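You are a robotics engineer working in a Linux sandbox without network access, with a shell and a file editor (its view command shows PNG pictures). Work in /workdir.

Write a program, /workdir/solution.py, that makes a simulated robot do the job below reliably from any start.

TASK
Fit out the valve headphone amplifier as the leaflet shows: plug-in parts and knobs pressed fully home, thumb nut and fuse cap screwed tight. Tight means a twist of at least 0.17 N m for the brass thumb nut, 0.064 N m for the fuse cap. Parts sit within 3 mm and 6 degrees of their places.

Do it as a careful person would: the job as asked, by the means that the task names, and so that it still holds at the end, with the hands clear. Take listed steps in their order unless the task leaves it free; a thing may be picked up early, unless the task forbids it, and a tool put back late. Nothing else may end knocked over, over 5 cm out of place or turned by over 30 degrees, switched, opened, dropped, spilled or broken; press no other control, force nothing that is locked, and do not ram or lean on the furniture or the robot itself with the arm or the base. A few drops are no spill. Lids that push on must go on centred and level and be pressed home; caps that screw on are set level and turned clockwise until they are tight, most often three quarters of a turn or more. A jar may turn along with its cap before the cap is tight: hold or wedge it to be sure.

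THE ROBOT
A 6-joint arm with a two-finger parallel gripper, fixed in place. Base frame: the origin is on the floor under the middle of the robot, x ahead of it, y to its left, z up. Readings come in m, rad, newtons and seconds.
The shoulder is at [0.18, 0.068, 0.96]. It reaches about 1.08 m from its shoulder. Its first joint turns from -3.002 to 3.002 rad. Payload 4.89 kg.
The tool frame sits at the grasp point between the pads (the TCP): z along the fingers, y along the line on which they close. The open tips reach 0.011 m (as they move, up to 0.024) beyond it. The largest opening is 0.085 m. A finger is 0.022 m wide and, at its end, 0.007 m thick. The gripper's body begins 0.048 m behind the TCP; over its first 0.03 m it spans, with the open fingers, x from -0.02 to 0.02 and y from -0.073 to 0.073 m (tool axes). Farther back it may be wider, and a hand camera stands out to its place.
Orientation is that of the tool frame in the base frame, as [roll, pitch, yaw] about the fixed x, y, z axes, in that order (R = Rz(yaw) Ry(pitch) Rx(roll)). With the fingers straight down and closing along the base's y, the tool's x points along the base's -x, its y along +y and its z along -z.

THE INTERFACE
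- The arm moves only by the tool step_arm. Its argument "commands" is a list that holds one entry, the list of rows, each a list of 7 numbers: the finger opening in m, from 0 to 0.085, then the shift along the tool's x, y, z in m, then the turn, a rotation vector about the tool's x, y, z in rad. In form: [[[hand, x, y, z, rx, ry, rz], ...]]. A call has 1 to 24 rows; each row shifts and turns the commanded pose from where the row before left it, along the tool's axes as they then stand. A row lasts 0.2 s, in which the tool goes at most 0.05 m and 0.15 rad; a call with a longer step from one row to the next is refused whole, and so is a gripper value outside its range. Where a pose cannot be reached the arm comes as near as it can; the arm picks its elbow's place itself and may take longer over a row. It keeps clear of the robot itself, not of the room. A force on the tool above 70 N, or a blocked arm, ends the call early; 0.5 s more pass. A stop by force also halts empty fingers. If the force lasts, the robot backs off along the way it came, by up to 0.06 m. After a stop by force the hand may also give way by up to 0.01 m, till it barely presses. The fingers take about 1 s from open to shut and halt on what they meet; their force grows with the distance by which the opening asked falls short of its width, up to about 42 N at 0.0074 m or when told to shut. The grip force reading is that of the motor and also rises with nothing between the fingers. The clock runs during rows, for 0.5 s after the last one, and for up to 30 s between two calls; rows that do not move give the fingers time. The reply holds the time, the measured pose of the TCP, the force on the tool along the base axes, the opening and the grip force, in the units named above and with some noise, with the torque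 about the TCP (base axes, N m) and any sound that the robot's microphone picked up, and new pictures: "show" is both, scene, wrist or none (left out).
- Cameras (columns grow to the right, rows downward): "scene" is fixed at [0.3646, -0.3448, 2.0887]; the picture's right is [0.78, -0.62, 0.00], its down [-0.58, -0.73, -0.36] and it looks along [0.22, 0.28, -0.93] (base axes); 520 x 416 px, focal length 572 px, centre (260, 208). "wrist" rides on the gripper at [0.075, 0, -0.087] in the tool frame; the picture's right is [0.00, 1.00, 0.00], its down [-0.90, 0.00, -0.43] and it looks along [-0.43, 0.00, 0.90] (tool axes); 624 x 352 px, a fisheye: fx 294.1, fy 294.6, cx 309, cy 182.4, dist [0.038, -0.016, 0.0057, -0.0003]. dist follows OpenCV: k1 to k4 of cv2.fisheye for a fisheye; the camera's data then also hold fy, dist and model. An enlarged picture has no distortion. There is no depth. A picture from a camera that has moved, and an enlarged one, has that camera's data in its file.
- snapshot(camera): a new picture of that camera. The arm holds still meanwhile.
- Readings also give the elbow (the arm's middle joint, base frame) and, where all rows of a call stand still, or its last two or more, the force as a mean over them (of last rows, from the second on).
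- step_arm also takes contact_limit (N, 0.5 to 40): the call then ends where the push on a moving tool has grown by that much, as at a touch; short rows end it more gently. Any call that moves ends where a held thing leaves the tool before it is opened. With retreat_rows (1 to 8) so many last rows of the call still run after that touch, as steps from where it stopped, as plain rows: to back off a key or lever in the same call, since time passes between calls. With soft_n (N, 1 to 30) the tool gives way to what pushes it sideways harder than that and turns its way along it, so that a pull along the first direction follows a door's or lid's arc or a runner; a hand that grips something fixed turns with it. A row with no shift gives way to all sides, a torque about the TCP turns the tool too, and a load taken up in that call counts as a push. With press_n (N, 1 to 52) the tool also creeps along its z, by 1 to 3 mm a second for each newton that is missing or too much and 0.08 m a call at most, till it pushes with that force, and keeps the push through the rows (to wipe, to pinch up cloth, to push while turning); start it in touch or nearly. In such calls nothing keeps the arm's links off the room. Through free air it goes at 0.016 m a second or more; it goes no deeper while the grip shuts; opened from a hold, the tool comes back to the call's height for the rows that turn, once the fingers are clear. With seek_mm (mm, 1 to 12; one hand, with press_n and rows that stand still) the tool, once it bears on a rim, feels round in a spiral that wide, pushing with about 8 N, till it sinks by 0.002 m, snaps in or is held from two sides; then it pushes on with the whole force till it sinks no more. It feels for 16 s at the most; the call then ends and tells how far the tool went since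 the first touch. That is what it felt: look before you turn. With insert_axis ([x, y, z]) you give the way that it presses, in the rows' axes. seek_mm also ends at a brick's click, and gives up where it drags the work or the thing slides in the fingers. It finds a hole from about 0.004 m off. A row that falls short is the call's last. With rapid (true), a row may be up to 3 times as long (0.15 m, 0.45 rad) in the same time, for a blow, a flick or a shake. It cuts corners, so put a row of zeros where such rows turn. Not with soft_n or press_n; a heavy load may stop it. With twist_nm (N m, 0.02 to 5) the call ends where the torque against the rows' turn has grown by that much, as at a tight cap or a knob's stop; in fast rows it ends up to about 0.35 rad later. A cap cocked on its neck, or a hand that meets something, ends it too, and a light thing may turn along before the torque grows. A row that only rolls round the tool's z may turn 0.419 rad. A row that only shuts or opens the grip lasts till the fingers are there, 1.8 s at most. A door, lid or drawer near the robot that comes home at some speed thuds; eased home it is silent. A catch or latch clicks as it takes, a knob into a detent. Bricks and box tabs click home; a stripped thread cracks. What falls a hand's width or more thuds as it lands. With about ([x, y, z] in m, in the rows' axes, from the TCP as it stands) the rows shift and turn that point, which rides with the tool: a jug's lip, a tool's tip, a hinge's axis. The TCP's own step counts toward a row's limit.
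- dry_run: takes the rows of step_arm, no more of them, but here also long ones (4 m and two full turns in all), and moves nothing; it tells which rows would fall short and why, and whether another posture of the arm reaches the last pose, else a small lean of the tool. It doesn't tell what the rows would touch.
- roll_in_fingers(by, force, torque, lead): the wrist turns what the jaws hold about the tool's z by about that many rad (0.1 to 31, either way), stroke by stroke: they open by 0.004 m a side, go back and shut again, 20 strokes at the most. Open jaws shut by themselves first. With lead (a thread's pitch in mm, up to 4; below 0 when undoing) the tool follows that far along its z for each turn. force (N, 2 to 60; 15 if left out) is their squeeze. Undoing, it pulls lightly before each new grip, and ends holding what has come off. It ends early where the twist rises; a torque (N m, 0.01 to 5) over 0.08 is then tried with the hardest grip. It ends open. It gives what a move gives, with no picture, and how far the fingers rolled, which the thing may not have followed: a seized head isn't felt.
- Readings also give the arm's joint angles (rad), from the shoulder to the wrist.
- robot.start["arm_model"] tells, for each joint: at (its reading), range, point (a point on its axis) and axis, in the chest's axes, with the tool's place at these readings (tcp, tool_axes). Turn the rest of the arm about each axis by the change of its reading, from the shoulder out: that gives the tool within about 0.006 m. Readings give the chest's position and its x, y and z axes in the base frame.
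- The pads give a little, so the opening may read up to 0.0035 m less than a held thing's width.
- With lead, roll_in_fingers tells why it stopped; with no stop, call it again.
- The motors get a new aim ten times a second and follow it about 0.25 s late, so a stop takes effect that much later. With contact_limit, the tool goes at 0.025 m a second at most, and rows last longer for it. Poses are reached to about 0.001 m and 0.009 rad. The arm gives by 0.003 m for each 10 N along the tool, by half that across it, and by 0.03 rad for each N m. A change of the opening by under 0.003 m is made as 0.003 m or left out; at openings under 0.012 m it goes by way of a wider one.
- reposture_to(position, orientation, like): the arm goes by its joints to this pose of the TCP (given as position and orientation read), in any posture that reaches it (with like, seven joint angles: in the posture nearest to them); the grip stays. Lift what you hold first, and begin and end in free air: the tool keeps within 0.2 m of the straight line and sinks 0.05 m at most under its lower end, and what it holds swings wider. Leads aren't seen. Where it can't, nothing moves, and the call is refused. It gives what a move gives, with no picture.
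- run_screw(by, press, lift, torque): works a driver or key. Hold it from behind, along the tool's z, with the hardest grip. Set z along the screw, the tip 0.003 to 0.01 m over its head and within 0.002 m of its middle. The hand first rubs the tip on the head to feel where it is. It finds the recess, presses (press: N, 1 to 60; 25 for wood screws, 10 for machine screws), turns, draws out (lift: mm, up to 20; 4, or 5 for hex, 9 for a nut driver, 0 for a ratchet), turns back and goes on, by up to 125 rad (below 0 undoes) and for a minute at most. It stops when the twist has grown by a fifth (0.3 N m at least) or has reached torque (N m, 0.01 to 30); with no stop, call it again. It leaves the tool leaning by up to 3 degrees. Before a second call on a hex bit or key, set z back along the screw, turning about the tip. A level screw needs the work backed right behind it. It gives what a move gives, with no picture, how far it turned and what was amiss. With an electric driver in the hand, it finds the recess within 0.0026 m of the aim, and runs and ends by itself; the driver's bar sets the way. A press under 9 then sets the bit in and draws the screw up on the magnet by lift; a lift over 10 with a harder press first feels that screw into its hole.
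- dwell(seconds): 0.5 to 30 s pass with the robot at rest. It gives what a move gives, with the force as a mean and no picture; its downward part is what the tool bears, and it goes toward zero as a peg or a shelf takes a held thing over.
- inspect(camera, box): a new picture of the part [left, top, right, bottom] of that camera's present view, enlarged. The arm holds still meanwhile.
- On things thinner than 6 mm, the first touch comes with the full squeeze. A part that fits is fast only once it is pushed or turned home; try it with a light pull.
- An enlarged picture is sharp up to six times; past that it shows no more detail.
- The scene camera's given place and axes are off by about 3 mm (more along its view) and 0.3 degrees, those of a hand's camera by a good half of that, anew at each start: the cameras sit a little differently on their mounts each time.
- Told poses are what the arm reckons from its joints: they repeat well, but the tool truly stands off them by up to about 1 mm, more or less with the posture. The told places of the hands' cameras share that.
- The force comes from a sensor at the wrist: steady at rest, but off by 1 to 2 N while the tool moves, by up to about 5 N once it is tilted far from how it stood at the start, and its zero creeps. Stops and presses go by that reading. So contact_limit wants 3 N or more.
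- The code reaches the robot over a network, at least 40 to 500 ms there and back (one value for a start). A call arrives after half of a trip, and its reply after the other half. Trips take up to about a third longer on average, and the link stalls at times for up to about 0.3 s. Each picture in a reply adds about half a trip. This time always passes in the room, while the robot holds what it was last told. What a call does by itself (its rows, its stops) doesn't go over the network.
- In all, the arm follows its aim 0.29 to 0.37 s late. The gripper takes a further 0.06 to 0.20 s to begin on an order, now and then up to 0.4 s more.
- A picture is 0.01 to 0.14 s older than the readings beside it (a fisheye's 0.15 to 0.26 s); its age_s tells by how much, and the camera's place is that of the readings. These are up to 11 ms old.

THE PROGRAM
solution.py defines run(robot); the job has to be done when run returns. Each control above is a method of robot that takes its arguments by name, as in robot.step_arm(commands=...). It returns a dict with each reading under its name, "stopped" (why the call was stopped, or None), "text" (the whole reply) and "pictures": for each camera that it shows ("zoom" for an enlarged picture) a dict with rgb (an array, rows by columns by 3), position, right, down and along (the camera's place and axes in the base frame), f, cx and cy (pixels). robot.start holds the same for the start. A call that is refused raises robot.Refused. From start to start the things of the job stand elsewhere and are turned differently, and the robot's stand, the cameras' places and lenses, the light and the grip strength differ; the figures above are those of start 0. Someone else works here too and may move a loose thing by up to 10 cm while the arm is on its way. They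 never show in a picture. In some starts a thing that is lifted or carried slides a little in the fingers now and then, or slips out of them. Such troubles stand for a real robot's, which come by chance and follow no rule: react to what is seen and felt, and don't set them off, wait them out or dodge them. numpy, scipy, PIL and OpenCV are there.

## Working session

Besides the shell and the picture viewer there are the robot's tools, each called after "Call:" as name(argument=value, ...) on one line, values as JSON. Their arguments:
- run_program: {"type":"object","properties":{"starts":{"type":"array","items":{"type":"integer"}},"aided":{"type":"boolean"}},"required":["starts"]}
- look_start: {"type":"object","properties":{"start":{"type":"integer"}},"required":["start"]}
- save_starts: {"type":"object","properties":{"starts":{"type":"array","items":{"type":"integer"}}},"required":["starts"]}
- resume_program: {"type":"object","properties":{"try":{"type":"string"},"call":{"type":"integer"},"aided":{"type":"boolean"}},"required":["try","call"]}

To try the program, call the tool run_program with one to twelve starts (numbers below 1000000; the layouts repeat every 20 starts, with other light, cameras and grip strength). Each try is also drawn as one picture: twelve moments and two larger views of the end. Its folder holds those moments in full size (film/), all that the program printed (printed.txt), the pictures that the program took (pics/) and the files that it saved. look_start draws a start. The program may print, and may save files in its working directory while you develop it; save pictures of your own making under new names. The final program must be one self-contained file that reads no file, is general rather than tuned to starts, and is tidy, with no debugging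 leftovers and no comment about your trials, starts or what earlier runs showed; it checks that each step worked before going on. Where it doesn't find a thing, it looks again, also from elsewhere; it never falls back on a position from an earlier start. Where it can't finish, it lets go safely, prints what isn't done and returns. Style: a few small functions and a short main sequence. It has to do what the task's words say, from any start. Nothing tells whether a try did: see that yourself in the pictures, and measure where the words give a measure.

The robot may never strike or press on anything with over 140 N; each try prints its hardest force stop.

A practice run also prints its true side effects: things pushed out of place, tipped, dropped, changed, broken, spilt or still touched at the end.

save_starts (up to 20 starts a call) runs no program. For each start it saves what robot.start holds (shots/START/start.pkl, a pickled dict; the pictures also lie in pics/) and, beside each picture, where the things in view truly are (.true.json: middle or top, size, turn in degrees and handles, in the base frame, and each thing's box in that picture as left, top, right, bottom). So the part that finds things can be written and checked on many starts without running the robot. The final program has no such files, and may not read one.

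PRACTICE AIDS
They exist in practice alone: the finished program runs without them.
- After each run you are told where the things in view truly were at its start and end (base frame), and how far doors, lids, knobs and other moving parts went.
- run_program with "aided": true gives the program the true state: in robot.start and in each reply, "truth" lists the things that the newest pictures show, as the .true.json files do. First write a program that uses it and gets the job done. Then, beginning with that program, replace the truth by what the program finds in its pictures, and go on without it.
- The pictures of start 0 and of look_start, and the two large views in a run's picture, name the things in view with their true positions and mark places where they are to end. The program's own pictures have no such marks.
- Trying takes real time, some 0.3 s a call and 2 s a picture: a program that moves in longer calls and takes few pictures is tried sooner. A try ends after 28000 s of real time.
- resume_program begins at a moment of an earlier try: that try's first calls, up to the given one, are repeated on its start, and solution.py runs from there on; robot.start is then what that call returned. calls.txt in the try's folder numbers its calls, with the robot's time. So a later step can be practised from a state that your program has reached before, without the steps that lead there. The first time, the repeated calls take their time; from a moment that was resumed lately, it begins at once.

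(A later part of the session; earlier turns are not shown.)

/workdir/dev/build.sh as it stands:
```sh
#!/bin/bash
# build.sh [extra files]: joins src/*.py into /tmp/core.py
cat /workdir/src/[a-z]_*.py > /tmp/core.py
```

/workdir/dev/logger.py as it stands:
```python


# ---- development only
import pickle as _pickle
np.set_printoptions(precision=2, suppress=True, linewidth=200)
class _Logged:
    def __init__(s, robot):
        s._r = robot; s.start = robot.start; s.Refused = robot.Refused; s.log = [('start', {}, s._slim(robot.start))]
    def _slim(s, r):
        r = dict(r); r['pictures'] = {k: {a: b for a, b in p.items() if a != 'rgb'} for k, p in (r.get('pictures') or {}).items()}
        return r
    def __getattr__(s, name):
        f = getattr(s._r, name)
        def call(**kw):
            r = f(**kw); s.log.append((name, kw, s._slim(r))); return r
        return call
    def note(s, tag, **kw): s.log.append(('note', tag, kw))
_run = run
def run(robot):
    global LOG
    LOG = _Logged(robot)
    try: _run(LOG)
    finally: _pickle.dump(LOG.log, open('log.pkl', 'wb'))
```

```bash
cd /workdir; ls; ls dev; wc -l src/*; cat dev/mk.sh dev/final.sh
```

```text
dev
mont.py
pics
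runs
shots
solution.py
src
start0
ba.py
base.py
bench.py
build.sh
col.py
e1.py
e2.py
e3.py
e4.py
e5.py
e6.py
e7.py
exp_state.txt
exp_twist.py
fin.py
final.sh
gen.py
inj_cover.py
inj_drop.py
inj_twist.py
lay.py
layouts.pkl
logger.py
logs.py
meas.py
mem.py
mk.sh
prof.py
rv.py
side.py
sm.py
snap.py
src_v1
src_v2
src_v3
src_v4
t1.py
t10.py
t11.py
t12.py
t13.py
t14.py
t15.py
t16.py
t17.py
t18.py
t19.py
t2.py
t20.py
t21.py
t22.py
t23.py
t24.py
t25.py
t26.py
t27.py
t28.py
t29.py
t3.py
t30.py
t31.py
t32.py
t33.py
t34.py
t35.py
t36.py
t37.py
t4.py
t5.py
t6.py
t7.py
t8.py
t9.py
yaw.py
  226 src/a_geometry.py
  182 src/b_vision.py
  130 src/c_arm.py
   98 src/d_things.py
  165 src/e_bench.py
   92 src/f_plan.py
  263 src/g_work.py
 1156 total
#!/bin/bash
cd /workdir; dev/build.sh; cat src/[a-z]_*.py dev/logger.py "$@" > solution.py; python3 -c "import ast;ast.parse(open('solution.py').read())"; wc -l solution.py
#!/bin/bash
cd /workdir; cat src/[a-z]_*.py | grep -v '# DEV$' > solution.py; python3 -c "import ast;ast.parse(open('solution.py').read())"; wc -l solution.py; awk 'length>120{print FILENAME": "FNR": "length}' solution.py; grep -n 'LOG\|DEV' solution.py
```

```bash
cd /workdir; cat src/a_geometry.py src/b_vision.py src/c_arm.py src/d_things.py
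```

```text
"""Fits out the valve headphone amplifier. Lengths are in mm, angles in rad.

Every thing is described once, as a few boxes, cans and balls. That description serves to find
it in the hand camera's pictures, to measure its pose and to keep the hand clear of it.
"""
from collections import namedtuple
from functools import cached_property
from itertools import product
from typing import NamedTuple

import cv2
import numpy as np
from numpy.linalg import inv, norm
from scipy.optimize import least_squares
from scipy.spatial.transform import Rotation

UP = np.array([0.0, 0.0, 1.0])
TABLE = 740.0


class Trouble(Exception):
    """A step did not work."""


# ---------------------------------------------------------------- geometry

def frame(place=(0, 0, 0), turn=(0, 0, 0)):
    pose = np.eye(4)
    pose[:3, :3] = Rotation.from_rotvec(turn).as_matrix()
    pose[:3, 3] = place
    return pose


def put(pose, points):
    return np.asarray(points) @ pose[:3, :3].T + pose[:3, 3]


def turn_of(pose):
    return Rotation.from_matrix(pose[:3, :3]).as_rotvec()


def raised(pose, height):
    return frame(height * UP) @ pose


def spins(degrees):
    return np.array([frame(turn=angle * UP) for angle in np.radians(degrees)])


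def dot(a, b):
    return (a * b) @ np.ones(3)


def unit(v):
    return v / (norm(v, axis=-1, keepdims=True) + 1e-12)


def heading(v):
    return np.arctan2(v[1], v[0])


def pointing_down(yaw, tilt=0.0):
    """Tool orientation that faces along yaw; a positive tilt swings the fingers forward."""
    return frame(turn=yaw * UP) @ frame(turn=(0, np.pi - tilt, 0))


def tilt_of(tool):
    return np.arccos(np.clip(-tool[..., 2, 2], -1, 1))


Solid = namedtuple("Solid", "centre half curved colour")


def box(x_half, y_half, low, high, colour=None, x=0, y=0):
    return Solid((x, y, (low + high) / 2), (x_half, y_half, (high - low) / 2), (0, 0, 0), colour)


def can(radius, low, high, colour=None, x=0, y=0):
    return box(radius, radius, low, high, colour, x, y)._replace(curved=(1, 1, 0))


def disc(radius, z, colour):
    return can(radius, z - 0.1, z + 0.1, colour)


def ball(radius, z, colour=None):
    return Solid((0, 0, z), (radius,) * 3, (1, 1, 1), colour)


def strokes(solid, eye):
    """A solid's edges and outlines, as seen from eye, as polylines about its centre."""
    (hx, hy, hz), eye = solid.half, eye - solid.centre
    angles = np.linspace(0, 2 * np.pi, int(np.clip(4 * hx, 16, 48)) + 1)
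    circle = np.c_[np.cos(angles), np.sin(angles), 0 * angles]
    if solid.curved[2]:
        across = unit(np.cross(eye, (0.6, 0.8, 0)))
        plane = np.array([across, np.cross(unit(eye), across), UP])
        near = hx / norm(eye)
        return [hx * (near * unit(eye) + np.sqrt(1 - min(near, 1) ** 2) * circle @ plane)]

    def line(a, b):
        return np.linspace(a, b, int(np.clip(norm(a - b) / 2, 2, 30)) + 1)

    if solid.curved[0]:
        rims = [hx * circle]
        grazing = heading(eye) + np.arccos(hx / max(hx, norm(eye[:2]))) * np.array([-1, 1])
        posts = hx * np.c_[np.cos(grazing), np.sin(grazing), [0, 0]]
    else:
        posts = np.array([[hx, hy, 0], [-hx, hy, 0], [-hx, -hy, 0], [hx, -hy, 0]])
        rims = [line(posts[k - 1], posts[k]) for k in range(4)]
    if hz < 0.5:
        return rims
    return ([rim + z * UP for rim in rims for z in (hz, -hz)]
            + [line(post - hz * UP, post + hz * UP) for post in posts])


class Body:
    """Solids that share a pose."""

    def __init__(self, solids, pose, kind=None):
        self.solids, self.pose, self.kind = solids, pose, kind
        self.centre, self.half, self.curved = (np.array([s[k] for s in solids], float) for k in range(3))

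    def at(self, pose):
        return Body(self.solids, pose, self.kind)

    @property
    def place(self):
        return self.pose[:3, 3]

    @property
    def middle(self):
        return put(self.pose, self.centre[0])

    @property
    def top(self):
        """The height of the body over its own origin."""
        return (self.centre + self.half)[:, 2].max()

    @property
    def bottom(self):
        return (self.centre - self.half)[:, 2].min()

    @property
    def upright(self):
        return self.pose[2, 2] > 0.9

    @property
    def lying(self):
        return abs(self.pose[2, 2]) < 0.9

    @property
    def round(self):
        return bool(self.curved[0, 0])

    def turned(self, degrees):
        """Copies turned about the vertical through the middle."""
        return [self.at(pose) for pose in frame(self.middle) @ spins(degrees) @ frame(-self.middle) @ self.pose]

    def distance(self, points):
        """How far each point is from each solid, 0 inside it."""
        offset = np.abs(put(inv(self.pose), points)[:, None] - self.centre)
        flat = np.maximum(offset - self.half, 0) * (1 - self.curved)
        radial = np.maximum(np.sqrt(dot(offset, offset * self.curved)) - self.half[:, 0], 0)
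        return np.sqrt(dot(flat, flat) + radial ** 2)

    def hits(self, eye, points, shrink=0.0):
        """For each ray from eye to a point, and each solid: the share of the way at which it enters."""
        half = np.maximum(self.half - shrink, 1e-3)
        start = (put(inv(self.pose), eye) - self.centre) / half
        way = ((points - eye) @ self.pose[:3, :3])[:, None] / half + 1e-12
        near, far = (-np.sign(way) - start) / way, (np.sign(way) - start) / way
        a, b = dot(way, way * self.curved) + 1e-12, dot(way, start * self.curved)
        root = b * b - a * (dot(start, start * self.curved) - 1)
        enter = np.maximum(near.max(2), (-b - np.sqrt(np.abs(root))) / a)
        leave = np.minimum(far.min(2), (-b + np.sqrt(np.abs(root))) / a)
        return np.where((root > 0) & (enter < leave) & (enter > 0), enter, np.inf)

    @property
    def opaque(self):
        return Body([s for s in self.solids if s.colour], self.pose)

    def outline(self, eye, others):
        """Points on the edges that can be seen from eye, and the edges' directions there."""
        own, own_eye = self.opaque, put(inv(self.pose), eye)
        lines = [line + s.centre for s in own.solids for line in strokes(s, own_eye)]
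        points = put(self.pose, np.vstack([(line[1:] + line[:-1]) / 2 for line in lines]))
        ways = unit(np.vstack([np.diff(line, axis=0) for line in lines])) @ self.pose[:3, :3].T
        seen = in_sight(eye, points, [own, *others])
        return points[seen], ways[seen]

    def patches(self, eye, others):
        """For each colour, points of the surface that show it to eye."""
        own = self.opaque
        z = np.linspace(-0.95, 0.95, 30)
        pattern = 0.87 * unit(np.c_[np.cos(37 * z), np.sin(37 * z), z / np.sqrt(1 - z * z)])
        aims = put(self.pose, (own.centre[:, None] + own.half[:, None] * pattern).reshape(-1, 3))
        shares = own.hits(eye, aims)
        points = eye + np.minimum(shares.min(1), 1)[:, None] * (aims - eye)
        colours = np.array([s.colour for s in own.solids])[shares.argmin(1)]
        seen = in_sight(eye, points, others)
        return {colour: thinned(points[seen & (colours == colour)], 24) for colour in set(colours[seen])}

    def cloud(self, spacing):
        """Points that fill the body."""
        points = []
        for centre, half, curved in zip(self.centre, self.half, self.curved):
            grid = np.array(list(product(*(np.linspace(-1, 1, int(2 * h / spacing) + 2) for h in half))))
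            grid /= 1 + curved * (np.maximum(norm(grid * curved, axis=1, keepdims=True), 1) - 1)
            points.append(centre + half * grid)
        return put(self.pose, np.vstack(points))


def near(bodies, point, radius):
    return [body for body in bodies if body.distance(point[None]).min() < radius]


def in_sight(eye, points, bodies, shrink=0.15):
    seen = np.ones(len(points), bool)
    for body in bodies:
        seen &= body.hits(eye, points, shrink).min(1) > 1
    return seen


def thinned(items, most):
    return items[::len(items) // most + 1]


# ---------------------------------------------------------------- pictures

# hue in degrees and its tolerance; ranges of saturation and of brightness against the picture's median
COLOURS = {
    "any": (0, 999, 0.0, 1.0, 0.0, 9.0),
    "vivid": (0, 999, 0.6, 1.0, 0.25, 9.0),
    "leaf": (125, 40, 0.3, 1.0, 0.1, 9.0),
    "black": (0, 999, 0.0, 1.0, 0.0, 0.7),
    "white": (0, 999, 0.0, 0.3, 0.8, 9.0),
    "steel": (0, 999, 0.0, 0.45, 0.2, 9.0),
    "cream": (42, 40, 0.05, 0.4, 0.9, 9.0),
    "green": (130, 55, 0.08, 0.4, 0.15, 0.9),
    "blue": (228, 18, 0.35, 1.0, 0.2, 9.0),
    "red": (2, 10, 0.5, 1.0, 0.2, 9.0),
    "copper": (23, 6, 0.45, 1.0, 0.2, 9.0),
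    "brown": (24, 14, 0.3, 1.0, 0.1, 1.2),
    "wood": (32, 9, 0.4, 0.8, 0.3, 9.0),
    "brass": (42, 10, 0.5, 1.0, 0.2, 9.0),
}
UNSEEN = 0.2
LEVEL = (20, 20, 0, 0, 0, 0.3)


def packed(maps):
    """Maps of values from 0 to 1 as bytes, with a border that stands for all that lies outside the picture."""
    return np.array([np.uint8(255 * np.pad(layer, 1, constant_values=UNSEEN)) for layer in maps])


class View:
    """An enlarged picture of the hand camera."""

    def __init__(self, picture, tool, mount, opening):
        self.tool, self.mount, self.hand = tool, mount, gripper(opening, tool)
        self.f, self.middle = float(picture["f"]), np.array([picture["cx"], picture["cy"]]) - 0.5
        self.rgb = cv2.GaussianBlur(picture["rgb"].astype(np.float32), (0, 0), 1.0)
        self.size = np.array(self.rgb.shape[1::-1])

    @property
    def eye(self):
        return (self.tool @ self.mount)[:3, 3]

    def pixels(self, points):
        seen = put(inv(self.tool @ self.mount), points)
        return self.middle + self.f * seen[..., :2] / np.maximum(seen[..., 2:], 1)

    def normals(self, points, ways):
        return unit(self.pixels(points + 0.1 * ways) - self.pixels(points)) @ [[0, -1], [1, 0]]

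    def directions(self, points, ways):
        return np.round(heading(self.normals(points, ways).T) * 8 / np.pi).astype(int) % 8

    def shows(self, points, border=0):
        return (np.abs(self.pixels(points) - self.size / 2) < self.size / 2 - border).all(-1)

    @cached_property
    def edges(self):
        """For eight directions, how clearly an edge across that direction passes by each pixel."""
        tone = np.log(self.rgb + 25)
        dx, dy = (cv2.Sobel(tone, -1, *order, scale=1 / 8) for order in ((1, 0), (0, 1)))
        xx, xy, yy = (dx * dx).sum(2), (dx * dy).sum(2), (dy * dy).sum(2)
        normal, clear = np.arctan2(2 * xy, xx - yy) / 2, (xx + yy) / (xx + yy + 0.025 ** 2)
        return packed(cv2.dilate(clear * np.cos(normal - k * np.pi / 8) ** 8, np.ones((3, 3))) for k in range(8))

    @cached_property
    def colours(self):
        """For each colour, how well each pixel agrees with it. Glare may hide the colour of a metal."""
        hue, saturation, value = cv2.split(cv2.cvtColor(self.rgb, cv2.COLOR_RGB2HSV))
        glare = 0.7 * (value > min(1.4 * np.median(value), 235))
        value = np.log((value + 1) / np.median(value))

        def likeness(centre, slack, pale, rich, dark, bright):
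            return np.exp(-(np.maximum(np.abs((hue - centre + 180) % 360 - 180) / slack - 1, 0) * 2) ** 2
                          - ((saturation - np.clip(saturation, pale, rich)) / 0.1) ** 2
                          - ((value - np.clip(value, np.log(dark + 0.01), np.log(bright))) / 0.25) ** 2)

        return {name: packed([np.maximum(likeness(*ranges), glare * (name in ("brass", "copper")))])
                for name, ranges in COLOURS.items()}

    def sample(self, maps, layers, points, shifts=np.zeros((1, 3))):
        """For each shift of the points, the mean of the maps at their pixels."""
        camera = inv(self.tool @ self.mount)
        seen = np.float32(put(camera, points).T)[:, None] + np.float32(camera[:3, :3] @ shifts.T)[..., None]
        scale = self.f / np.maximum(seen[2], 1)
        column, row = (np.clip(seen[k] * scale + float(self.middle[k] + 1.5), 0, int(self.size[k] + 1)).astype(int)
                       for k in range(2))
        return maps[layers, row, column].mean(-1) / 255

    def support(self, body, others=()):
        """The share of the body's outline in view that has an edge in the picture, and that outline's length."""
        points, ways = body.outline(self.eye, [self.hand, *others])
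        points, ways = points[self.shows(points, 2)], ways[self.shows(points, 2)]
        if len(points) < 9:
            return 0.0, 0
        return self.sample(self.edges, self.directions(points, ways), points)[0], len(points)

    def agreement(self, body, others=()):
        return self.support(body, others)[0]

    def search(self, body, reach=3, others=()):
        """Slides the body level, by up to reach, to where it looks most like the picture: score and body."""
        if reach > 4:
            score, body = self.slide(body, reach, [], near(others, body.place, reach + 30))
            if not score:
                return score, body
        return self.slide(body, min(reach, 4), [self.hand, *others], [])

    def slide(self, body, reach, hiding, blocking):
        points, ways = (thinned(v, 250) for v in body.outline(self.eye, hiding))
        patches = body.patches(self.eye, hiding)
        step = 3 * norm(body.place - self.eye) / self.f
        ticks = step * np.arange(-int(reach / step), int(reach / step) + 1)
        shifts = np.stack(np.meshgrid(ticks, ticks, [0]), -1).reshape(-1, 3)
        shifts = shifts[norm(shifts, axis=1) <= reach]
        for other in blocking:
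            shifts = shifts[other.distance(body.middle + shifts).min(1) > 0.7 * body.half[0].min() * body.round]
        if not (len(points) and len(shifts) and patches):
            return 0.0, body
        colour = np.prod([self.sample(self.colours[name], 0, spots, shifts) ** (1 / len(patches))
                          for name, spots in patches.items()], axis=0)
        likely = np.argsort(-colour)[:600]
        scores = colour[likely] * self.sample(self.edges, self.directions(points, ways), points, shifts[likely])
        score = np.average([scores.max(), UNSEEN], weights=[len(points), 12])
        return score, body.at(frame(shifts[likely[scores.argmax()]]) @ body.pose)

    def marks(self, body, span, others):
        """Outline points with the edge found within span of each: point, pixel and pixel normal per mm."""
        scale = self.f / norm(body.place - self.eye)
        steps = np.arange(-int(2 * span * scale) - 6, int(2 * span * scale) + 7) / 2
        points, ways = body.outline(self.eye, [self.hand, *others])
        inside = self.shows(points, steps[-1] + 1)
        points, normals = points[inside], self.normals(points[inside], ways[inside])
        if not len(points):
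            return points, normals, normals
        grid = (self.pixels(points)[:, None] + steps[:, None] * normals[:, None]).astype(np.float32)
        profile = cv2.remap(self.rgb, grid[..., 0], grid[..., 1], cv2.INTER_LINEAR)
        slope, steps = norm(profile[:, 2:] - profile[:, :-2], axis=2), steps[1:-1]
        peak = (slope * np.exp(-(steps / steps[-1]) ** 2))[:, 1:-1].argmax(1) + 1
        for _ in range(3):
            before, top, after = (slope[np.arange(len(peak)), peak + k] for k in (-1, 0, 1))
            peak = np.clip(peak + (after > top) - (before > top), 1, len(steps) - 2)
        found = (top >= np.maximum(before, after)) & (top > 3)
        offset = steps[peak] + (before - after) / np.minimum(before - 2 * top + after, -1e-6) / 4
        return points[found], (self.pixels(points) + offset[:, None] * normals)[found], normals[found] / scale


def best_match(views, guesses, reach, others=()):
    """The score and the body that the pictures bear out best, within reach of one of the guesses."""
    matches = [view.search(guess, reach, others) for view, guess in product(views, guesses)
               if view.shows(guess.middle, -reach * view.f / norm(guess.place - view.eye))]
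    return max(matches, key=lambda match: match[0], default=(0.0, None))


def fit(views, body, leeway=LEVEL, basis=None, others=(), spans=(3, 1.5, 0.7), mount_leeway=(0,) * 6):
    """Moves the body, and the camera on its mount, till the outline lies on the pictures' edges.

    A leeway tells how far each of the three shifts and turns is expected to go, along the axes of basis.
    """
    basis = frame(body.place) if basis is None else basis
    spread, mount = np.r_[leeway, mount_leeway].astype(float), views[0].mount
    free = np.flatnonzero(spread)

    def moved(x):
        change = np.zeros(12)
        change[free] = x * spread[free]
        for view in views:
            view.mount = mount @ frame(change[6:9], change[9:])
        return basis @ frame(change[:3], change[3:6]) @ inv(basis) @ body.pose

    def misfit(x, pose, marks):
        step = moved(x) @ inv(pose)
        gaps = [((view.pixels(put(step, points)) - pixels) * normals).sum(1)
                for view, (points, pixels, normals) in zip(views, marks)]
        return np.concatenate([*gaps, 0.1 * x])

    x = np.zeros(len(free))
    for span in spans:
        pose = moved(x)
        marks = [view.marks(body.at(pose), span, others) for view in views]
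        x = least_squares(misfit, x, args=(pose, marks), loss="cauchy", f_scale=span / 3, max_nfev=15).x
    return body.at(moved(x))


# ---------------------------------------------------------------- the arm

SHOULDER = np.array([60.0, 0.0, 960.0])
CAMERA = frame((75, 0, -87), (0, -0.4449, 0)) @ frame(turn=np.pi / 2 * UP)
WIDE_OPEN = 85.0
LAST_JOINT = 2.95


def finger_reach(opening):
    """How far the finger tips stand beyond the tool's origin."""
    return np.interp(opening, [12, 30, 42, 56, 70, 85], [24.3, 23.6, 22.5, 20.2, 16.5, 11])


def gripper(opening, pose=np.eye(4)):
    tip, gap = finger_reach(opening), opening / 2
    solids = [box(20, 26, -100, -48), box(20, 42, -100, -75), can(38, -150, -100),
              box(12, 17, -130, -83, x=-42), box(16, 16, -115, -89, x=80), box(20, 12, -115, -100, x=50)]
    for side in (-1, 1):
        solids += [box(11, 3.5, tip - 37.5, tip, y=side * (gap + 3.5)),
                   box(7, 3.5, tip - 45, tip - 6.5, y=side * (gap + 10)),
                   box(14, 16, tip - 60, tip - 38, y=side * (gap + 16)),
                   box(19, 18 + gap / 8, -92, tip - 60, y=side * (44 + gap / 8))]
    return Body(solids, pose)


def wrist_axes(place, axis):
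    """The middle of the wrist and the axes of its first two joints, for a tool along axis."""
    middle = place - 242 * axis
    out = middle - SHOULDER
    pan = heading(out) - np.arcsin(134 / max(134, norm(out[:2])))
    side = np.array([-np.sin(pan), np.cos(pan), 0])
    return middle, side, unit(np.cross(axis, side))


def posture(tool):
    """The reach that is left over, the last joint's angle and the wrist joints' places."""
    x, axis = tool[:3, 0], tool[:3, 2]
    middle, side, link = wrist_axes(tool[:3, 3], axis)
    second = middle - 100 * link
    roll = np.arctan2(np.cross(x, link) @ axis, -x @ link)
    return 817 - norm(second - 134 * side - SHOULDER), roll, np.array([middle, second, second - 127 * side])


def path(start, end, step):
    """Tool poses along a straight line, turning so that the last joint stays within its range."""
    rolls = posture(start)[1], posture(end)[1]

    def between(share):
        mixed = start + share * (end - start)
        place, axis = mixed[:3, 3], unit(mixed[:3, 2])
        x = -put(frame(turn=axis * np.interp(share, (0, 1), rolls)), wrist_axes(place, axis)[2])
        return np.vstack([np.c_[x, np.cross(axis, x), axis, place], (0, 0, 0, 1)])

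    count = int(norm(end[:3, 3] - start[:3, 3]) / step) + 1
    while True:
        poses = [between(k / count) for k in range(count + 1)]
        if all(norm(turn_of(inv(a) @ b)) < 0.14 for a, b in zip(poses, poses[1:])):
            return poses
        count += 1 + count // 5


class Arm:
    def __init__(self, robot):
        self.robot, self.hand, self.mount = robot, WIDE_OPEN, CAMERA
        self.aim, self.heard = None, ""
        self.read(robot.start)

    def read(self, reply):
        """Takes in a reply. The commanded pose lies within a motor step of the measured one."""
        self.reply, self.opening = reply, 1000 * reply["grip_width"]
        self.heard, self.twist = self.heard + str(reply.get("heard", "")), reply["moment"][2]
        turn = Rotation.from_euler("xyz", reply["orientation"]).as_rotvec()
        self.tool = frame(1000 * np.array(reply["position"]), turn)
        lead = np.eye(4) if self.aim is None else inv(self.tool) @ self.aim
        self.aim = self.tool @ frame(np.clip(lead[:3, 3], -0.6, 0.6), np.clip(turn_of(lead), -0.005, 0.005))

    @property
    def place(self):
        return self.tool[:3, 3]

    def send(self, poses, **options):
        """Runs through the poses, the first being the present one. False if it was stopped."""
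        steps = [inv(a) @ b for a, b in zip(poses, poses[1:])]
        rows = [[self.hand / 1000, *(s[:3, 3] / 1000).tolist(), *turn_of(s).tolist()] for s in steps]
        for k in range(0, len(rows), 24):
            self.aim = poses[min(k + 24, len(rows))]
            self.read(self.robot.step_arm(commands=[rows[k:k + 24]], **options))
            if self.reply["stopped"]:
                return False
        return True

    def grip(self, opening):
        self.hand = min(opening, WIDE_OPEN)
        self.send([self.aim] * 4)

    def press(self, force, rows, change=np.eye(4), **options):
        """Pushes straight down, making the change of pose meanwhile."""
        down = (-self.aim[2, :3]).tolist()
        self.send([self.aim] + [change @ self.aim] * rows, press_n=force, insert_axis=down, **options)

    def move(self, *goals, step=45, **options):
        poses = [self.aim]
        for goal in goals:
            poses += path(poses[-1], goal, step)[1:] + [goal]
        return self.send(poses, **options)

    def picture(self, point, half):
        """An enlarged picture of what lies within half of the point."""
        seen = put(inv(self.tool @ self.mount), point)
        middle = (309, 182) + 296 * np.arctan2(norm(seen[:2]), seen[2]) * unit(seen[:2])
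        size = max(296 * np.arctan2(half, norm(seen)), 45)
        middle = np.clip(middle, (20, 20), (604, 332))
        corners = np.clip(np.r_[middle - size, middle + size], 0, (624, 352) * 2)
        reply = self.robot.inspect(camera="wrist", box=corners.round().astype(int).tolist())
        return View(reply["pictures"]["zoom"], self.tool, self.mount, self.opening)

    def rise(self):
        self.move(raised(self.aim, max(0, TABLE + 240 - self.place[2])))

    def view(self, point, half, distance, swing=0.0, slant=-0.17):
        """Takes the camera above the point, as upright as the reach allows, for a picture."""
        for tilt in np.arange(0, 0.8, 0.1):
            tool = pointing_down(heading(point) + swing, tilt * np.cos(swing))
            tool[:3, 3] = point - put(tool @ CAMERA, (0, slant * distance, distance))
            if posture(tool)[0] > 15:
                break
        self.move(tool)
        return self.picture(point, half)


# ---------------------------------------------------------------- the things

DECK, RACK_TOP, RACK_SIDES = 50.0, 34.0, (215, -215)


def both(solid):
    """A solid and its mirror image across the middle of the chassis."""
    return [solid, solid._replace(centre=np.multiply(solid.centre, (-1, 1, 1)))]


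def pins(radius, length, spots):
    return [can(radius, -length, 0, "any", x, y) for x, y in spots]


def square(half):
    return list(product((-half, half), repeat=2))


CASE = [box(128, 90, 0, DECK, "cream"), *both(box(5.7, 89.5, 0, DECK, "brown", 133.7))]
CHASSIS = [*CASE, *both(can(17.9, DECK, 64.6, "cream", 100, 55)), *both(can(13.4, DECK, 64.6, "cream", 108, -8)),
           *both(can(13.4, DECK, 64.6, "black", 52, -2)), *both(can(2.9, 53, 66.3, "steel", 62, -62)),
           can(6.8, DECK, 71.8, "black", 0, -14), can(8.6, DECK, 83, "steel", 0, -64),
           box(24.6, 24.6, DECK, 80, "black", 0, 50), box(15.8, 20.5, 80, 93, "brass", 0, 50),
           can(2.8, 93, 113.2, "steel", 0, 50)]
RACK = [box(113, 22, 0, RACK_TOP, "wood")]
RACKS = [box(113, 22, 0, RACK_TOP, "wood", y=side) for side in RACK_SIDES]
SHEET = [box(148.5, 210, -0.1, 0.1, "any", 148.5)]
STAND = [box(155, 215, -300, 6, None, 148.5)]
# the table, and the neighbours' places on either side with their leaflets
SURROUNDINGS = [box(600, 900, -50, 0), box(500, 200, 0, 190, y=-580), box(500, 200, 0, 190, y=595),
                box(100, 200, 0, 270, x=270, y=-580), box(100, 200, 0, 270, x=270, y=565)]
ANY_WAY = 24


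class Kind(NamedTuple):
    name: str
    solids: list
    places: list                        # where it belongs on the chassis
    grip: float                         # its width between the fingers
    depth: float                        # how far the finger tips go below its top
    entry: float                        # how far above its place it first meets the chassis
    sunk: float                         # below this height it has found the way in
    snap: int = 0                       # the push, in N, that the grip gives it if it has to snap home
    thread: tuple = None                # pitch and torque, if it screws on
    slot: tuple = None                  # where it stands in its rack, if it comes in one
    turns: int = ANY_WAY                # how many ways round it fits
    faces: range = range(0, 360, 15)    # the directions, in degrees, from which it can be gripped

    @property
    def keyed(self):
        return self.snap and self.turns < ANY_WAY


LEAFLET = [
    Kind("transformer cover", [box(28, 28, 0, 52.5, "green"), disc(3.5, 52.5, "black"), box(26, 26, -0.1, 0.1, "any")],
         [(0, 50, DECK)], grip=56, depth=35, entry=45, sunk=4, turns=4, faces=range(0, 360, 90)),
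    Kind("thumb nut", [can(12.2, 5, 14, "brass"), can(7, 0, 5, "brass"), disc(3.5, 14, "brass"), disc(3.5, 0, "any")],
         [(0, 50, 103)], grip=25, depth=11, entry=11, sunk=8.5, thread=(1.0, 0.22)),
    Kind("fuse", [can(2.9, 0, 32, "steel")],
         [(0, -14, 51)], grip=6.3, depth=8, entry=21, sunk=5, slot=(-92, 0, 22)),
    Kind("fuse cap", [can(11, 0, 23.7, "red"), disc(7.5, 0, "any")],
         [(0, -14, 64)], grip=22, depth=14, entry=19, sunk=7, thread=(2.0, 0.1)),
    Kind("capacitor", [can(12.4, 0, 45.4, "blue"), disc(9.5, 46.5, "white"), *pins(1.2, 12, [(-6, 0), (6, 0)])],
         [(-52, -2, 65), (52, -2, 65)], grip=25, depth=22, entry=12, sunk=8.5, snap=30,
         slot=(-35, 0, RACK_TOP), turns=2),
    Kind("small valve",
         [can(11.4, 0, 14.5, "black"), can(10.4, 14.5, 46), ball(10.4, 46.3, "steel"), *pins(1, 11, square(4.2))],
         [(-108, -8, 65), (108, -8, 65)], grip=21, depth=26, entry=11, sunk=7.2, snap=30,
         slot=(23, 0, RACK_TOP), turns=4, faces=range(15, 360, 30)),
    Kind("valve screen", [can(15.4, 0, 75.8, "copper"), disc(7, 75.8, "black"), disc(14, 0, "any")],
         [(-108, -8, DECK), (108, -8, DECK)], grip=31.4, depth=30, entry=72, sunk=5),
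    Kind("large valve",
         [can(16.3, 0, 25, "brown"), can(15.5, 25, 80), ball(15.5, 80, "steel"), *pins(1.4, 13, square(5.8))],
         [(-100, 55, 65), (100, 55, 65)], grip=31, depth=34, entry=13, sunk=8.5, snap=30,
         slot=(83, 0, RACK_TOP), turns=4, faces=range(15, 360, 30)),
    Kind("knob", [can(12.8, 0, 18.2, "black"), disc(9, 18.2, "white"), disc(3.2, 0, "any")],
         [(-62, -62, 54), (62, -62, 54)], grip=26, depth=14, entry=13, sunk=6, snap=12),
    Kind("jack adapter",
         [can(5.9, 0, 22.3, "vivid"), disc(5.9, 22.3, "any"), disc(1.7, 22.4, "any"), can(3.2, -30, 0, "vivid")],
         [(0, -64, 82)], grip=12, depth=16, entry=31, sunk=20, snap=39, slot=(-92, 0, RACK_TOP)),
]


def upside_down(part):
    return frame(part.top * UP, (np.pi, 0, 0))


def on_its_side(part):
    return frame(part.half[0, 0] * UP, (0, np.pi / 2, 0)) @ frame(-part.centre[0])


def ways_to_rest(part, spot, step):
    """The part in each pose in which it could rest on the spot, turned in steps of so many degrees."""
    turns = [0] if part.round else range(0, 90, step)
    return [*part.at(raised(spot, -part.bottom)).turned(turns), *part.at(spot @ upside_down(part)).turned(turns),
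            *part.at(spot @ on_its_side(part)).turned(range(0, 360, step))]
```

```bash
cd /workdir; cat src/e_bench.py src/f_plan.py
```

```text
# ---------------------------------------------------------------- the bench

LIKELY = 0.38
SURVEY = [(-110, 240), (120, 240), (120, 0), (120, -240), (-110, -240), (-110, 0)]
TILES = list(product(range(-200, 201, 100), range(-300, 301, 100), [0]))


def find_furniture(arm):
    """The chassis and the pair of racks beside it, looked for where the scene camera points."""
    scene = arm.robot.start["pictures"]["scene"]
    eye, ray = 1000 * np.array(scene["position"]), np.array(scene["along"])
    middle = eye + ray * (TABLE - eye[2]) / ray[2]
    for ahead, swing in ((40, 0), (-60, 0.6), (120, -0.6)):
        spot = frame(middle, heading(middle) * UP) @ frame((ahead, 0, 0))
        view = arm.view(spot[:3, 3], 480, 600, swing)
        score, chassis = best_match([view], Body(CHASSIS, spot).turned(range(0, 360, 5)), 260)
        beside = [frame(chassis.place, heading(chassis.place) * UP) @ frame((0, y, 0)) for y in RACK_SIDES]
        racks = [best_match([view], Body(RACK, pose).turned(range(-40, 41, 4)), 130, [chassis]) for pose in beside]
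        if min(score, racks[0][0], racks[1][0]) > LIKELY:
            left, right = (rack.place for _, rack in racks)
            pair = Body(RACKS, frame((left + right) / 2, (heading(left - right) - np.pi / 2) * UP))
            return view, *(fit([view], body, spans=(10, 5, 3)) for body in (chassis, pair))
    raise Trouble("the chassis and its racks are not to be seen")


def find_leaflet(views, racks):
    """The stand on which the leaflet leans, somewhere behind the chassis."""
    sheets = [Body(SHEET, racks.pose @ frame((150, y, 7), (0, -np.pi / 3, 0))) for y in (-105, -35, 35, 105)]
    matches = [best_match(views[-1:], [guess], 50)[1] for sheet in sheets for guess in sheet.turned(range(-2, 3))]
    fits = [fit(views, match, spans=(8, 4)) for match in matches]
    return Body(STAND, max(fits, key=lambda sheet: evidence(views, sheet, [])).pose)


def clutter(view, known):
    """Posts that stand for the strongly coloured things which the known bodies do not account for."""
    ticks = np.arange(-200, 200, 8)
    spots = np.array(list(product(ticks + view.eye[0], ticks + view.eye[1], [TABLE + 30])))
    spots = spots[view.shows(spots, 3)]
    colourful = np.maximum(view.colours["vivid"], view.colours["leaf"])
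    spots = spots[view.sample(colourful, 0, np.zeros((1, 3)), spots) > 0.8]
    ground = view.eye + (spots - view.eye) * (view.eye[2] - TABLE) / (view.eye[2] - TABLE - 30)
    spots = spots[in_sight(view.eye, ground, [view.hand, *known], shrink=-8)]
    return [Body([can(5, -30, 30)], frame(spot)) for spot in spots]


def evidence(views, body, others):
    """Grows with each piece of the outline that the pictures show, and falls with each that they do not."""
    return sum((share - 0.45) * length for share, length in (view.support(body, others) for view in views))


def overall(views, body, others):
    """The body's score over all the pictures, each counting by how much of it it shows."""
    lengths = [view.support(body, others)[1] for view in views]
    scores = [length and view.search(body, 3, others)[0] for view, length in zip(views, lengths)]
    return np.average([*scores, UNSEEN], weights=[*lengths, 30])


class Bench:
    """What stands where. The racks' frame lies between them, with x away from the robot."""

    def __init__(self, arm):
        self.arm, self.fitted, self.loose = arm, [], []
        overview, self.chassis, self.racks = find_furniture(arm)
        views = self.look_round(mount_leeway=(2, 2, 3, 0.004, 0.004, 0.004))
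        self.surroundings = [find_leaflet(views + [overview], self.racks), Body(SURROUNDINGS, self.racks.pose)]
        self.take_stock(views, self.as_supplied)

    def things(self, but=None):
        return [body for body in (self.chassis, self.racks, *self.fitted, *self.loose) if body is not but]

    def obstacles(self, but=None):
        return self.things(but) + self.surroundings + self.clutter

    def homes(self, kind):
        """The places for this kind of part that are still empty."""
        taken = sum(part.kind is kind for part in self.fitted)
        return [self.chassis.pose @ frame(place) for place in kind.places[taken:]]

    def slots(self, kind):
        return [self.racks.pose @ frame((0, y, 0)) @ frame(kind.slot, np.pi / 2 * UP) for y in RACK_SIDES if kind.slot]

    def missing(self, kind):
        return len(self.homes(kind)) > sum(part.kind is kind for part in self.loose)

    def move_chassis(self, pose):
        change = pose @ inv(self.chassis.pose)
        for body in (self.chassis, *self.fitted):
            body.pose = change @ body.pose
        return change

    def look_round(self, swing=0.0, **calibration):
        """Pictures of the whole bench. They also tell the furniture's poses and, if asked, how the camera sits."""
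        arm, spans = self.arm, (6, 3, 1.5, 1, 0.7)
        views = [arm.view(put(self.racks.pose, (x, y, 0)), 170, 380, swing) for x, y in SURVEY]
        close = [arm.view(self.chassis.place + 55 * UP, 165, 245, side) for side in (-1.5, 1.5)]
        self.move_chassis(best_match(close, Body(CASE, self.chassis.pose).turned(range(-30, 31, 3)), 110)[1].pose)
        self.move_chassis(fit(views + close, self.chassis, others=self.fitted, spans=spans, **calibration).pose)
        self.racks = fit(views, self.racks, others=[self.chassis], spans=spans)
        arm.mount = views[0].mount
        LOG.note("furniture", chassis=self.chassis.pose, racks=self.racks.pose, mount=arm.mount)  # DEV
        return views

    def take_stock(self, views, expected):
        """Finds the parts that are not fitted yet, the big ones first: where they are expected, else anywhere."""
        kinds = [kind for kind in sorted(LEAFLET, key=lambda kind: -kind.grip) for _ in kind.places]
        self.loose = []
        for kind in filter(self.missing, kinds):
            score, part = best_match(views, *expected(kind), self.things() + self.surroundings)
            LOG.note("found", name=kind.name, score=score, pose=part and part.pose)  # DEV
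            self.loose += [part] if score > 0.45 else []
        for kind in filter(self.missing, kinds):
            self.loose += filter(None, [self.hunt(kind, views)])
        known = self.things() + self.surroundings[:1]
        self.clutter = [post for view in views for post in clutter(view, known)
                        if self.surroundings[1].distance(post.place[None]).min() > 0]

    def as_supplied(self, kind):
        """The poses to try for a part that stands in its rack or on the table, and how far round them to look."""
        part = Body(kind.solids, np.eye(4), kind)
        if kind.slot:
            return [part.at(slot) for slot in self.slots(kind)], 5
        turns = [0] if part.round else range(0, 90, 5)
        return [guess for tile in TILES for guess in part.at(self.racks.pose @ frame(tile)).turned(turns)], 72

    def leads(self, kind, views):
        """Where a part may be: for each lead, the part there and the other poses that it could have."""
        part, others = Body(kind.solids, np.eye(4), kind), self.things() + self.surroundings
        spots = [self.racks.pose @ frame(spot) for spot in TILES + list(product((-80, 0, 80), RACK_SIDES, [RACK_TOP]))]
        spots += [self.chassis.pose @ frame(spot) for spot in product((-90, 0, 90), (-45, 45), [DECK])]
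        for spot in spots:
            ways = ways_to_rest(part, spot, 30) if part.round else part.at(spot).turned(range(0, 90, 6))
            for guess in filter(None, (best_match([view], ways, 72, others)[1] for view in views)):
                yield guess, ways_to_rest(part, frame((*guess.middle[:2], spot[2, 3])), 15)
        for seat in self.homes(kind) + self.slots(kind):
            if not near([body for body in others if body.kind is kind], part.at(seat).middle, 1):
                heights = np.linspace(0, kind.entry, kind.entry // 4 + 1)
                guess = best_match(views, [part.at(raised(seat, height)) for height in heights], 4, others)[1]
                yield from [(guess, [guess])] if guess else []

    def hunt(self, kind, views):
        """Examines the likeliest leads to a part. None if it is at none of them."""
        tried, finds, others = [], [(0.4, None)], self.things() + self.surroundings
        for guess, ways in sorted(self.leads(kind, views), key=lambda lead: -overall(views, lead[0], others)):
            if len(tried) < 5 and not near(tried, guess.middle, 5) and finds[-1][0] < 0.55:
                tried.append(guess)
                finds.append(self.examine(ways))
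        return max(finds, key=lambda find: find[0])[1]

    def examine(self, ways):
        """Measures from three sides a part that rests in about one of these ways: score and part."""
        guess, kind = ways[0], ways[0].kind
        views = [self.arm.view(guess.middle, guess.top / 2 + 45, 360, swing, 0.1) for swing in (-1.5, 0, 1.5)]
        others = near(self.things(), guess.middle, 150)
        matches = sorted((best_match(views, [way], 15, others) for way in ways), key=lambda match: -match[0])
        fits = []
        for _, way in matches[:8]:
            tip = 0.05 * (way.lying or not way.round)
            body = fit(views, way, (20, 20, 3, tip, tip, 6 * tip), frame(way.middle), others, (kind.grip / 6, 3, 1.5, 0.7))
            rolls = range(0, 360 // kind.turns, 3) if kind.keyed and way.lying else [0]
            fits += [body.at(pose) for pose in body.pose @ spins(rolls)]
        part = max(fits, key=lambda body: evidence(views, body, others))
        LOG.note("examined", name=kind.name, score=overall(views, part, others), pose=part.pose, ways=[way.pose for way in ways], mount=self.arm.mount)  # DEV
        return overall(views, part, others), part


# ---------------------------------------------------------------- planning

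PITCHES = np.radians([0, 7, 14, 21, 30, 38, 45, 52, 60, 75, 90])
MOST_TILT = 1.15
SLACK = 12
COLLISION = 1000

# grasp: the tool's pose in the part's frame; target: the pose that the part is to have
Move = namedtuple("Move", "cost part grasp target")


def grasps(part):
    """Tool poses in the part's frame, with the pads round one of its ends and clear of what it lies on."""
    kind = part.kind
    for pitch, end in product(np.r_[PITCHES, -PITCHES[1:]], (np.eye(4), upside_down(part))):
        along = part.top - kind.depth + 4 * np.cos(pitch) + 11 * abs(np.sin(pitch))
        aside = 0 if part.upright else max(0, 4 * abs(np.sin(pitch)) + 11 * np.cos(pitch) + 2 - part.half[0, 0])
        grasp = (frame((-np.sign(pitch) * aside, 0, along)) @ pointing_down(0, pitch)
                 @ frame((4 - finger_reach(kind.grip)) * UP))
        if part.lying:
            yield from end @ frame(turn=heading((part.pose @ end)[2]) * UP) @ spins((0, 180)) @ grasp
        else:
            yield from end @ spins(kind.faces) @ grasp


def gaps(tool, points, bodies):
    """How near the points that ride with the tool, or the wrist, come to each solid."""
    points, wrist = put(tool, points), posture(tool)[2]
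    return np.concatenate([np.minimum(body.distance(points).min(0), body.distance(wrist).min(0) - 65) for body in bodies])


def lean(tools, most):
    """The cost of each tool pose's tilt. The fingers have to close level."""
    tilt = tilt_of(tools)
    return np.where((tilt < most) & (np.abs(tools[..., 2, 1]) < 0.2), 75 * tilt ** 2, np.inf)


def awkwardness(tool, hand, bodies):
    """How ill a tool pose suits the arm and how near the hand, given as points, comes to the bodies."""
    spare, roll, _ = posture(raised(tool, 50))
    if spare < 0 or abs(roll) > LAST_JOINT - 0.1:
        return np.inf
    room = gaps(tool, hand, bodies)
    return COLLISION * (room <= 0).sum() + 100 * np.exp(-room.clip(0) / 3).sum() + 30 * np.exp(-spare / 20) + 0.3 * roll ** 2


def plan(bench, part, target, turns=ANY_WAY, most_tilt=MOST_TILT):
    """The grasp that best suits both the part's present pose and its target, in one of so many turns."""
    hand, costs = gripper(part.kind.grip + SLACK).cloud(10), {}
    here, there = (near(bench.obstacles(but=part), pose[:3, 3], 260) for pose in (part.pose, target))

    def cost(tool, bodies):
        key = (tool.round(2) + 0).tobytes()
        if key not in costs:
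            costs[key] = awkwardness(tool, hand, bodies)
        return costs[key]

    holds, targets = np.array(list(grasps(part))), target @ spins(range(0, 360, 360 // turns))
    leans = lean(part.pose @ holds, MOST_TILT) + lean(targets[:, None] @ holds, most_tilt)
    best = Move(np.inf, part, None, None)
    for turn, hold in zip(*np.unravel_index(leans.argsort(None), leans.shape)):
        if leans[turn, hold] >= best.cost:
            break
        total = leans[turn, hold] + cost(part.pose @ holds[hold], here) + cost(targets[turn] @ holds[hold], there)
        if total < best.cost:
            best = Move(total, part, holds[hold], targets[turn])
    return best


def free_spots(bench, part):
    """The three roomiest spots on the near side of the table, each facing the robot."""
    spots = put(bench.racks.pose, list(product((-185, -160), range(-280, 281, 40), [0])))
    room = np.min([body.distance(spots + 60 * UP).min(1) for body in bench.things(but=part) + bench.clutter], axis=0)
    return [frame(spot, heading(-spot) * UP) for spot in spots[np.argsort(-room)[:3]]]


def next_move(bench, kind):
    """The move that fits a part of this kind and True; else one that puts it down handier and False."""
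    parts = [part for part in bench.loose if part.kind is kind]
    if not parts:
        raise Trouble("it is not to be seen")
    home = bench.homes(kind)[0]
    best = min((plan(bench, part, home, kind.turns, 0.03 if kind.thread else MOST_TILT) for part in parts), key=lambda m: m.cost)
    if best.cost < COLLISION:
        return best, True
    for rest in [on_its_side(parts[0])] if kind.slot else [np.eye(4), on_its_side(parts[0])]:
        aside = min((plan(bench, part, spot @ rest) for part in parts for spot in free_spots(bench, part)), key=lambda m: m.cost)
        if aside.cost < COLLISION:
            return aside, False
    raise Trouble("it is not to be reached")
```

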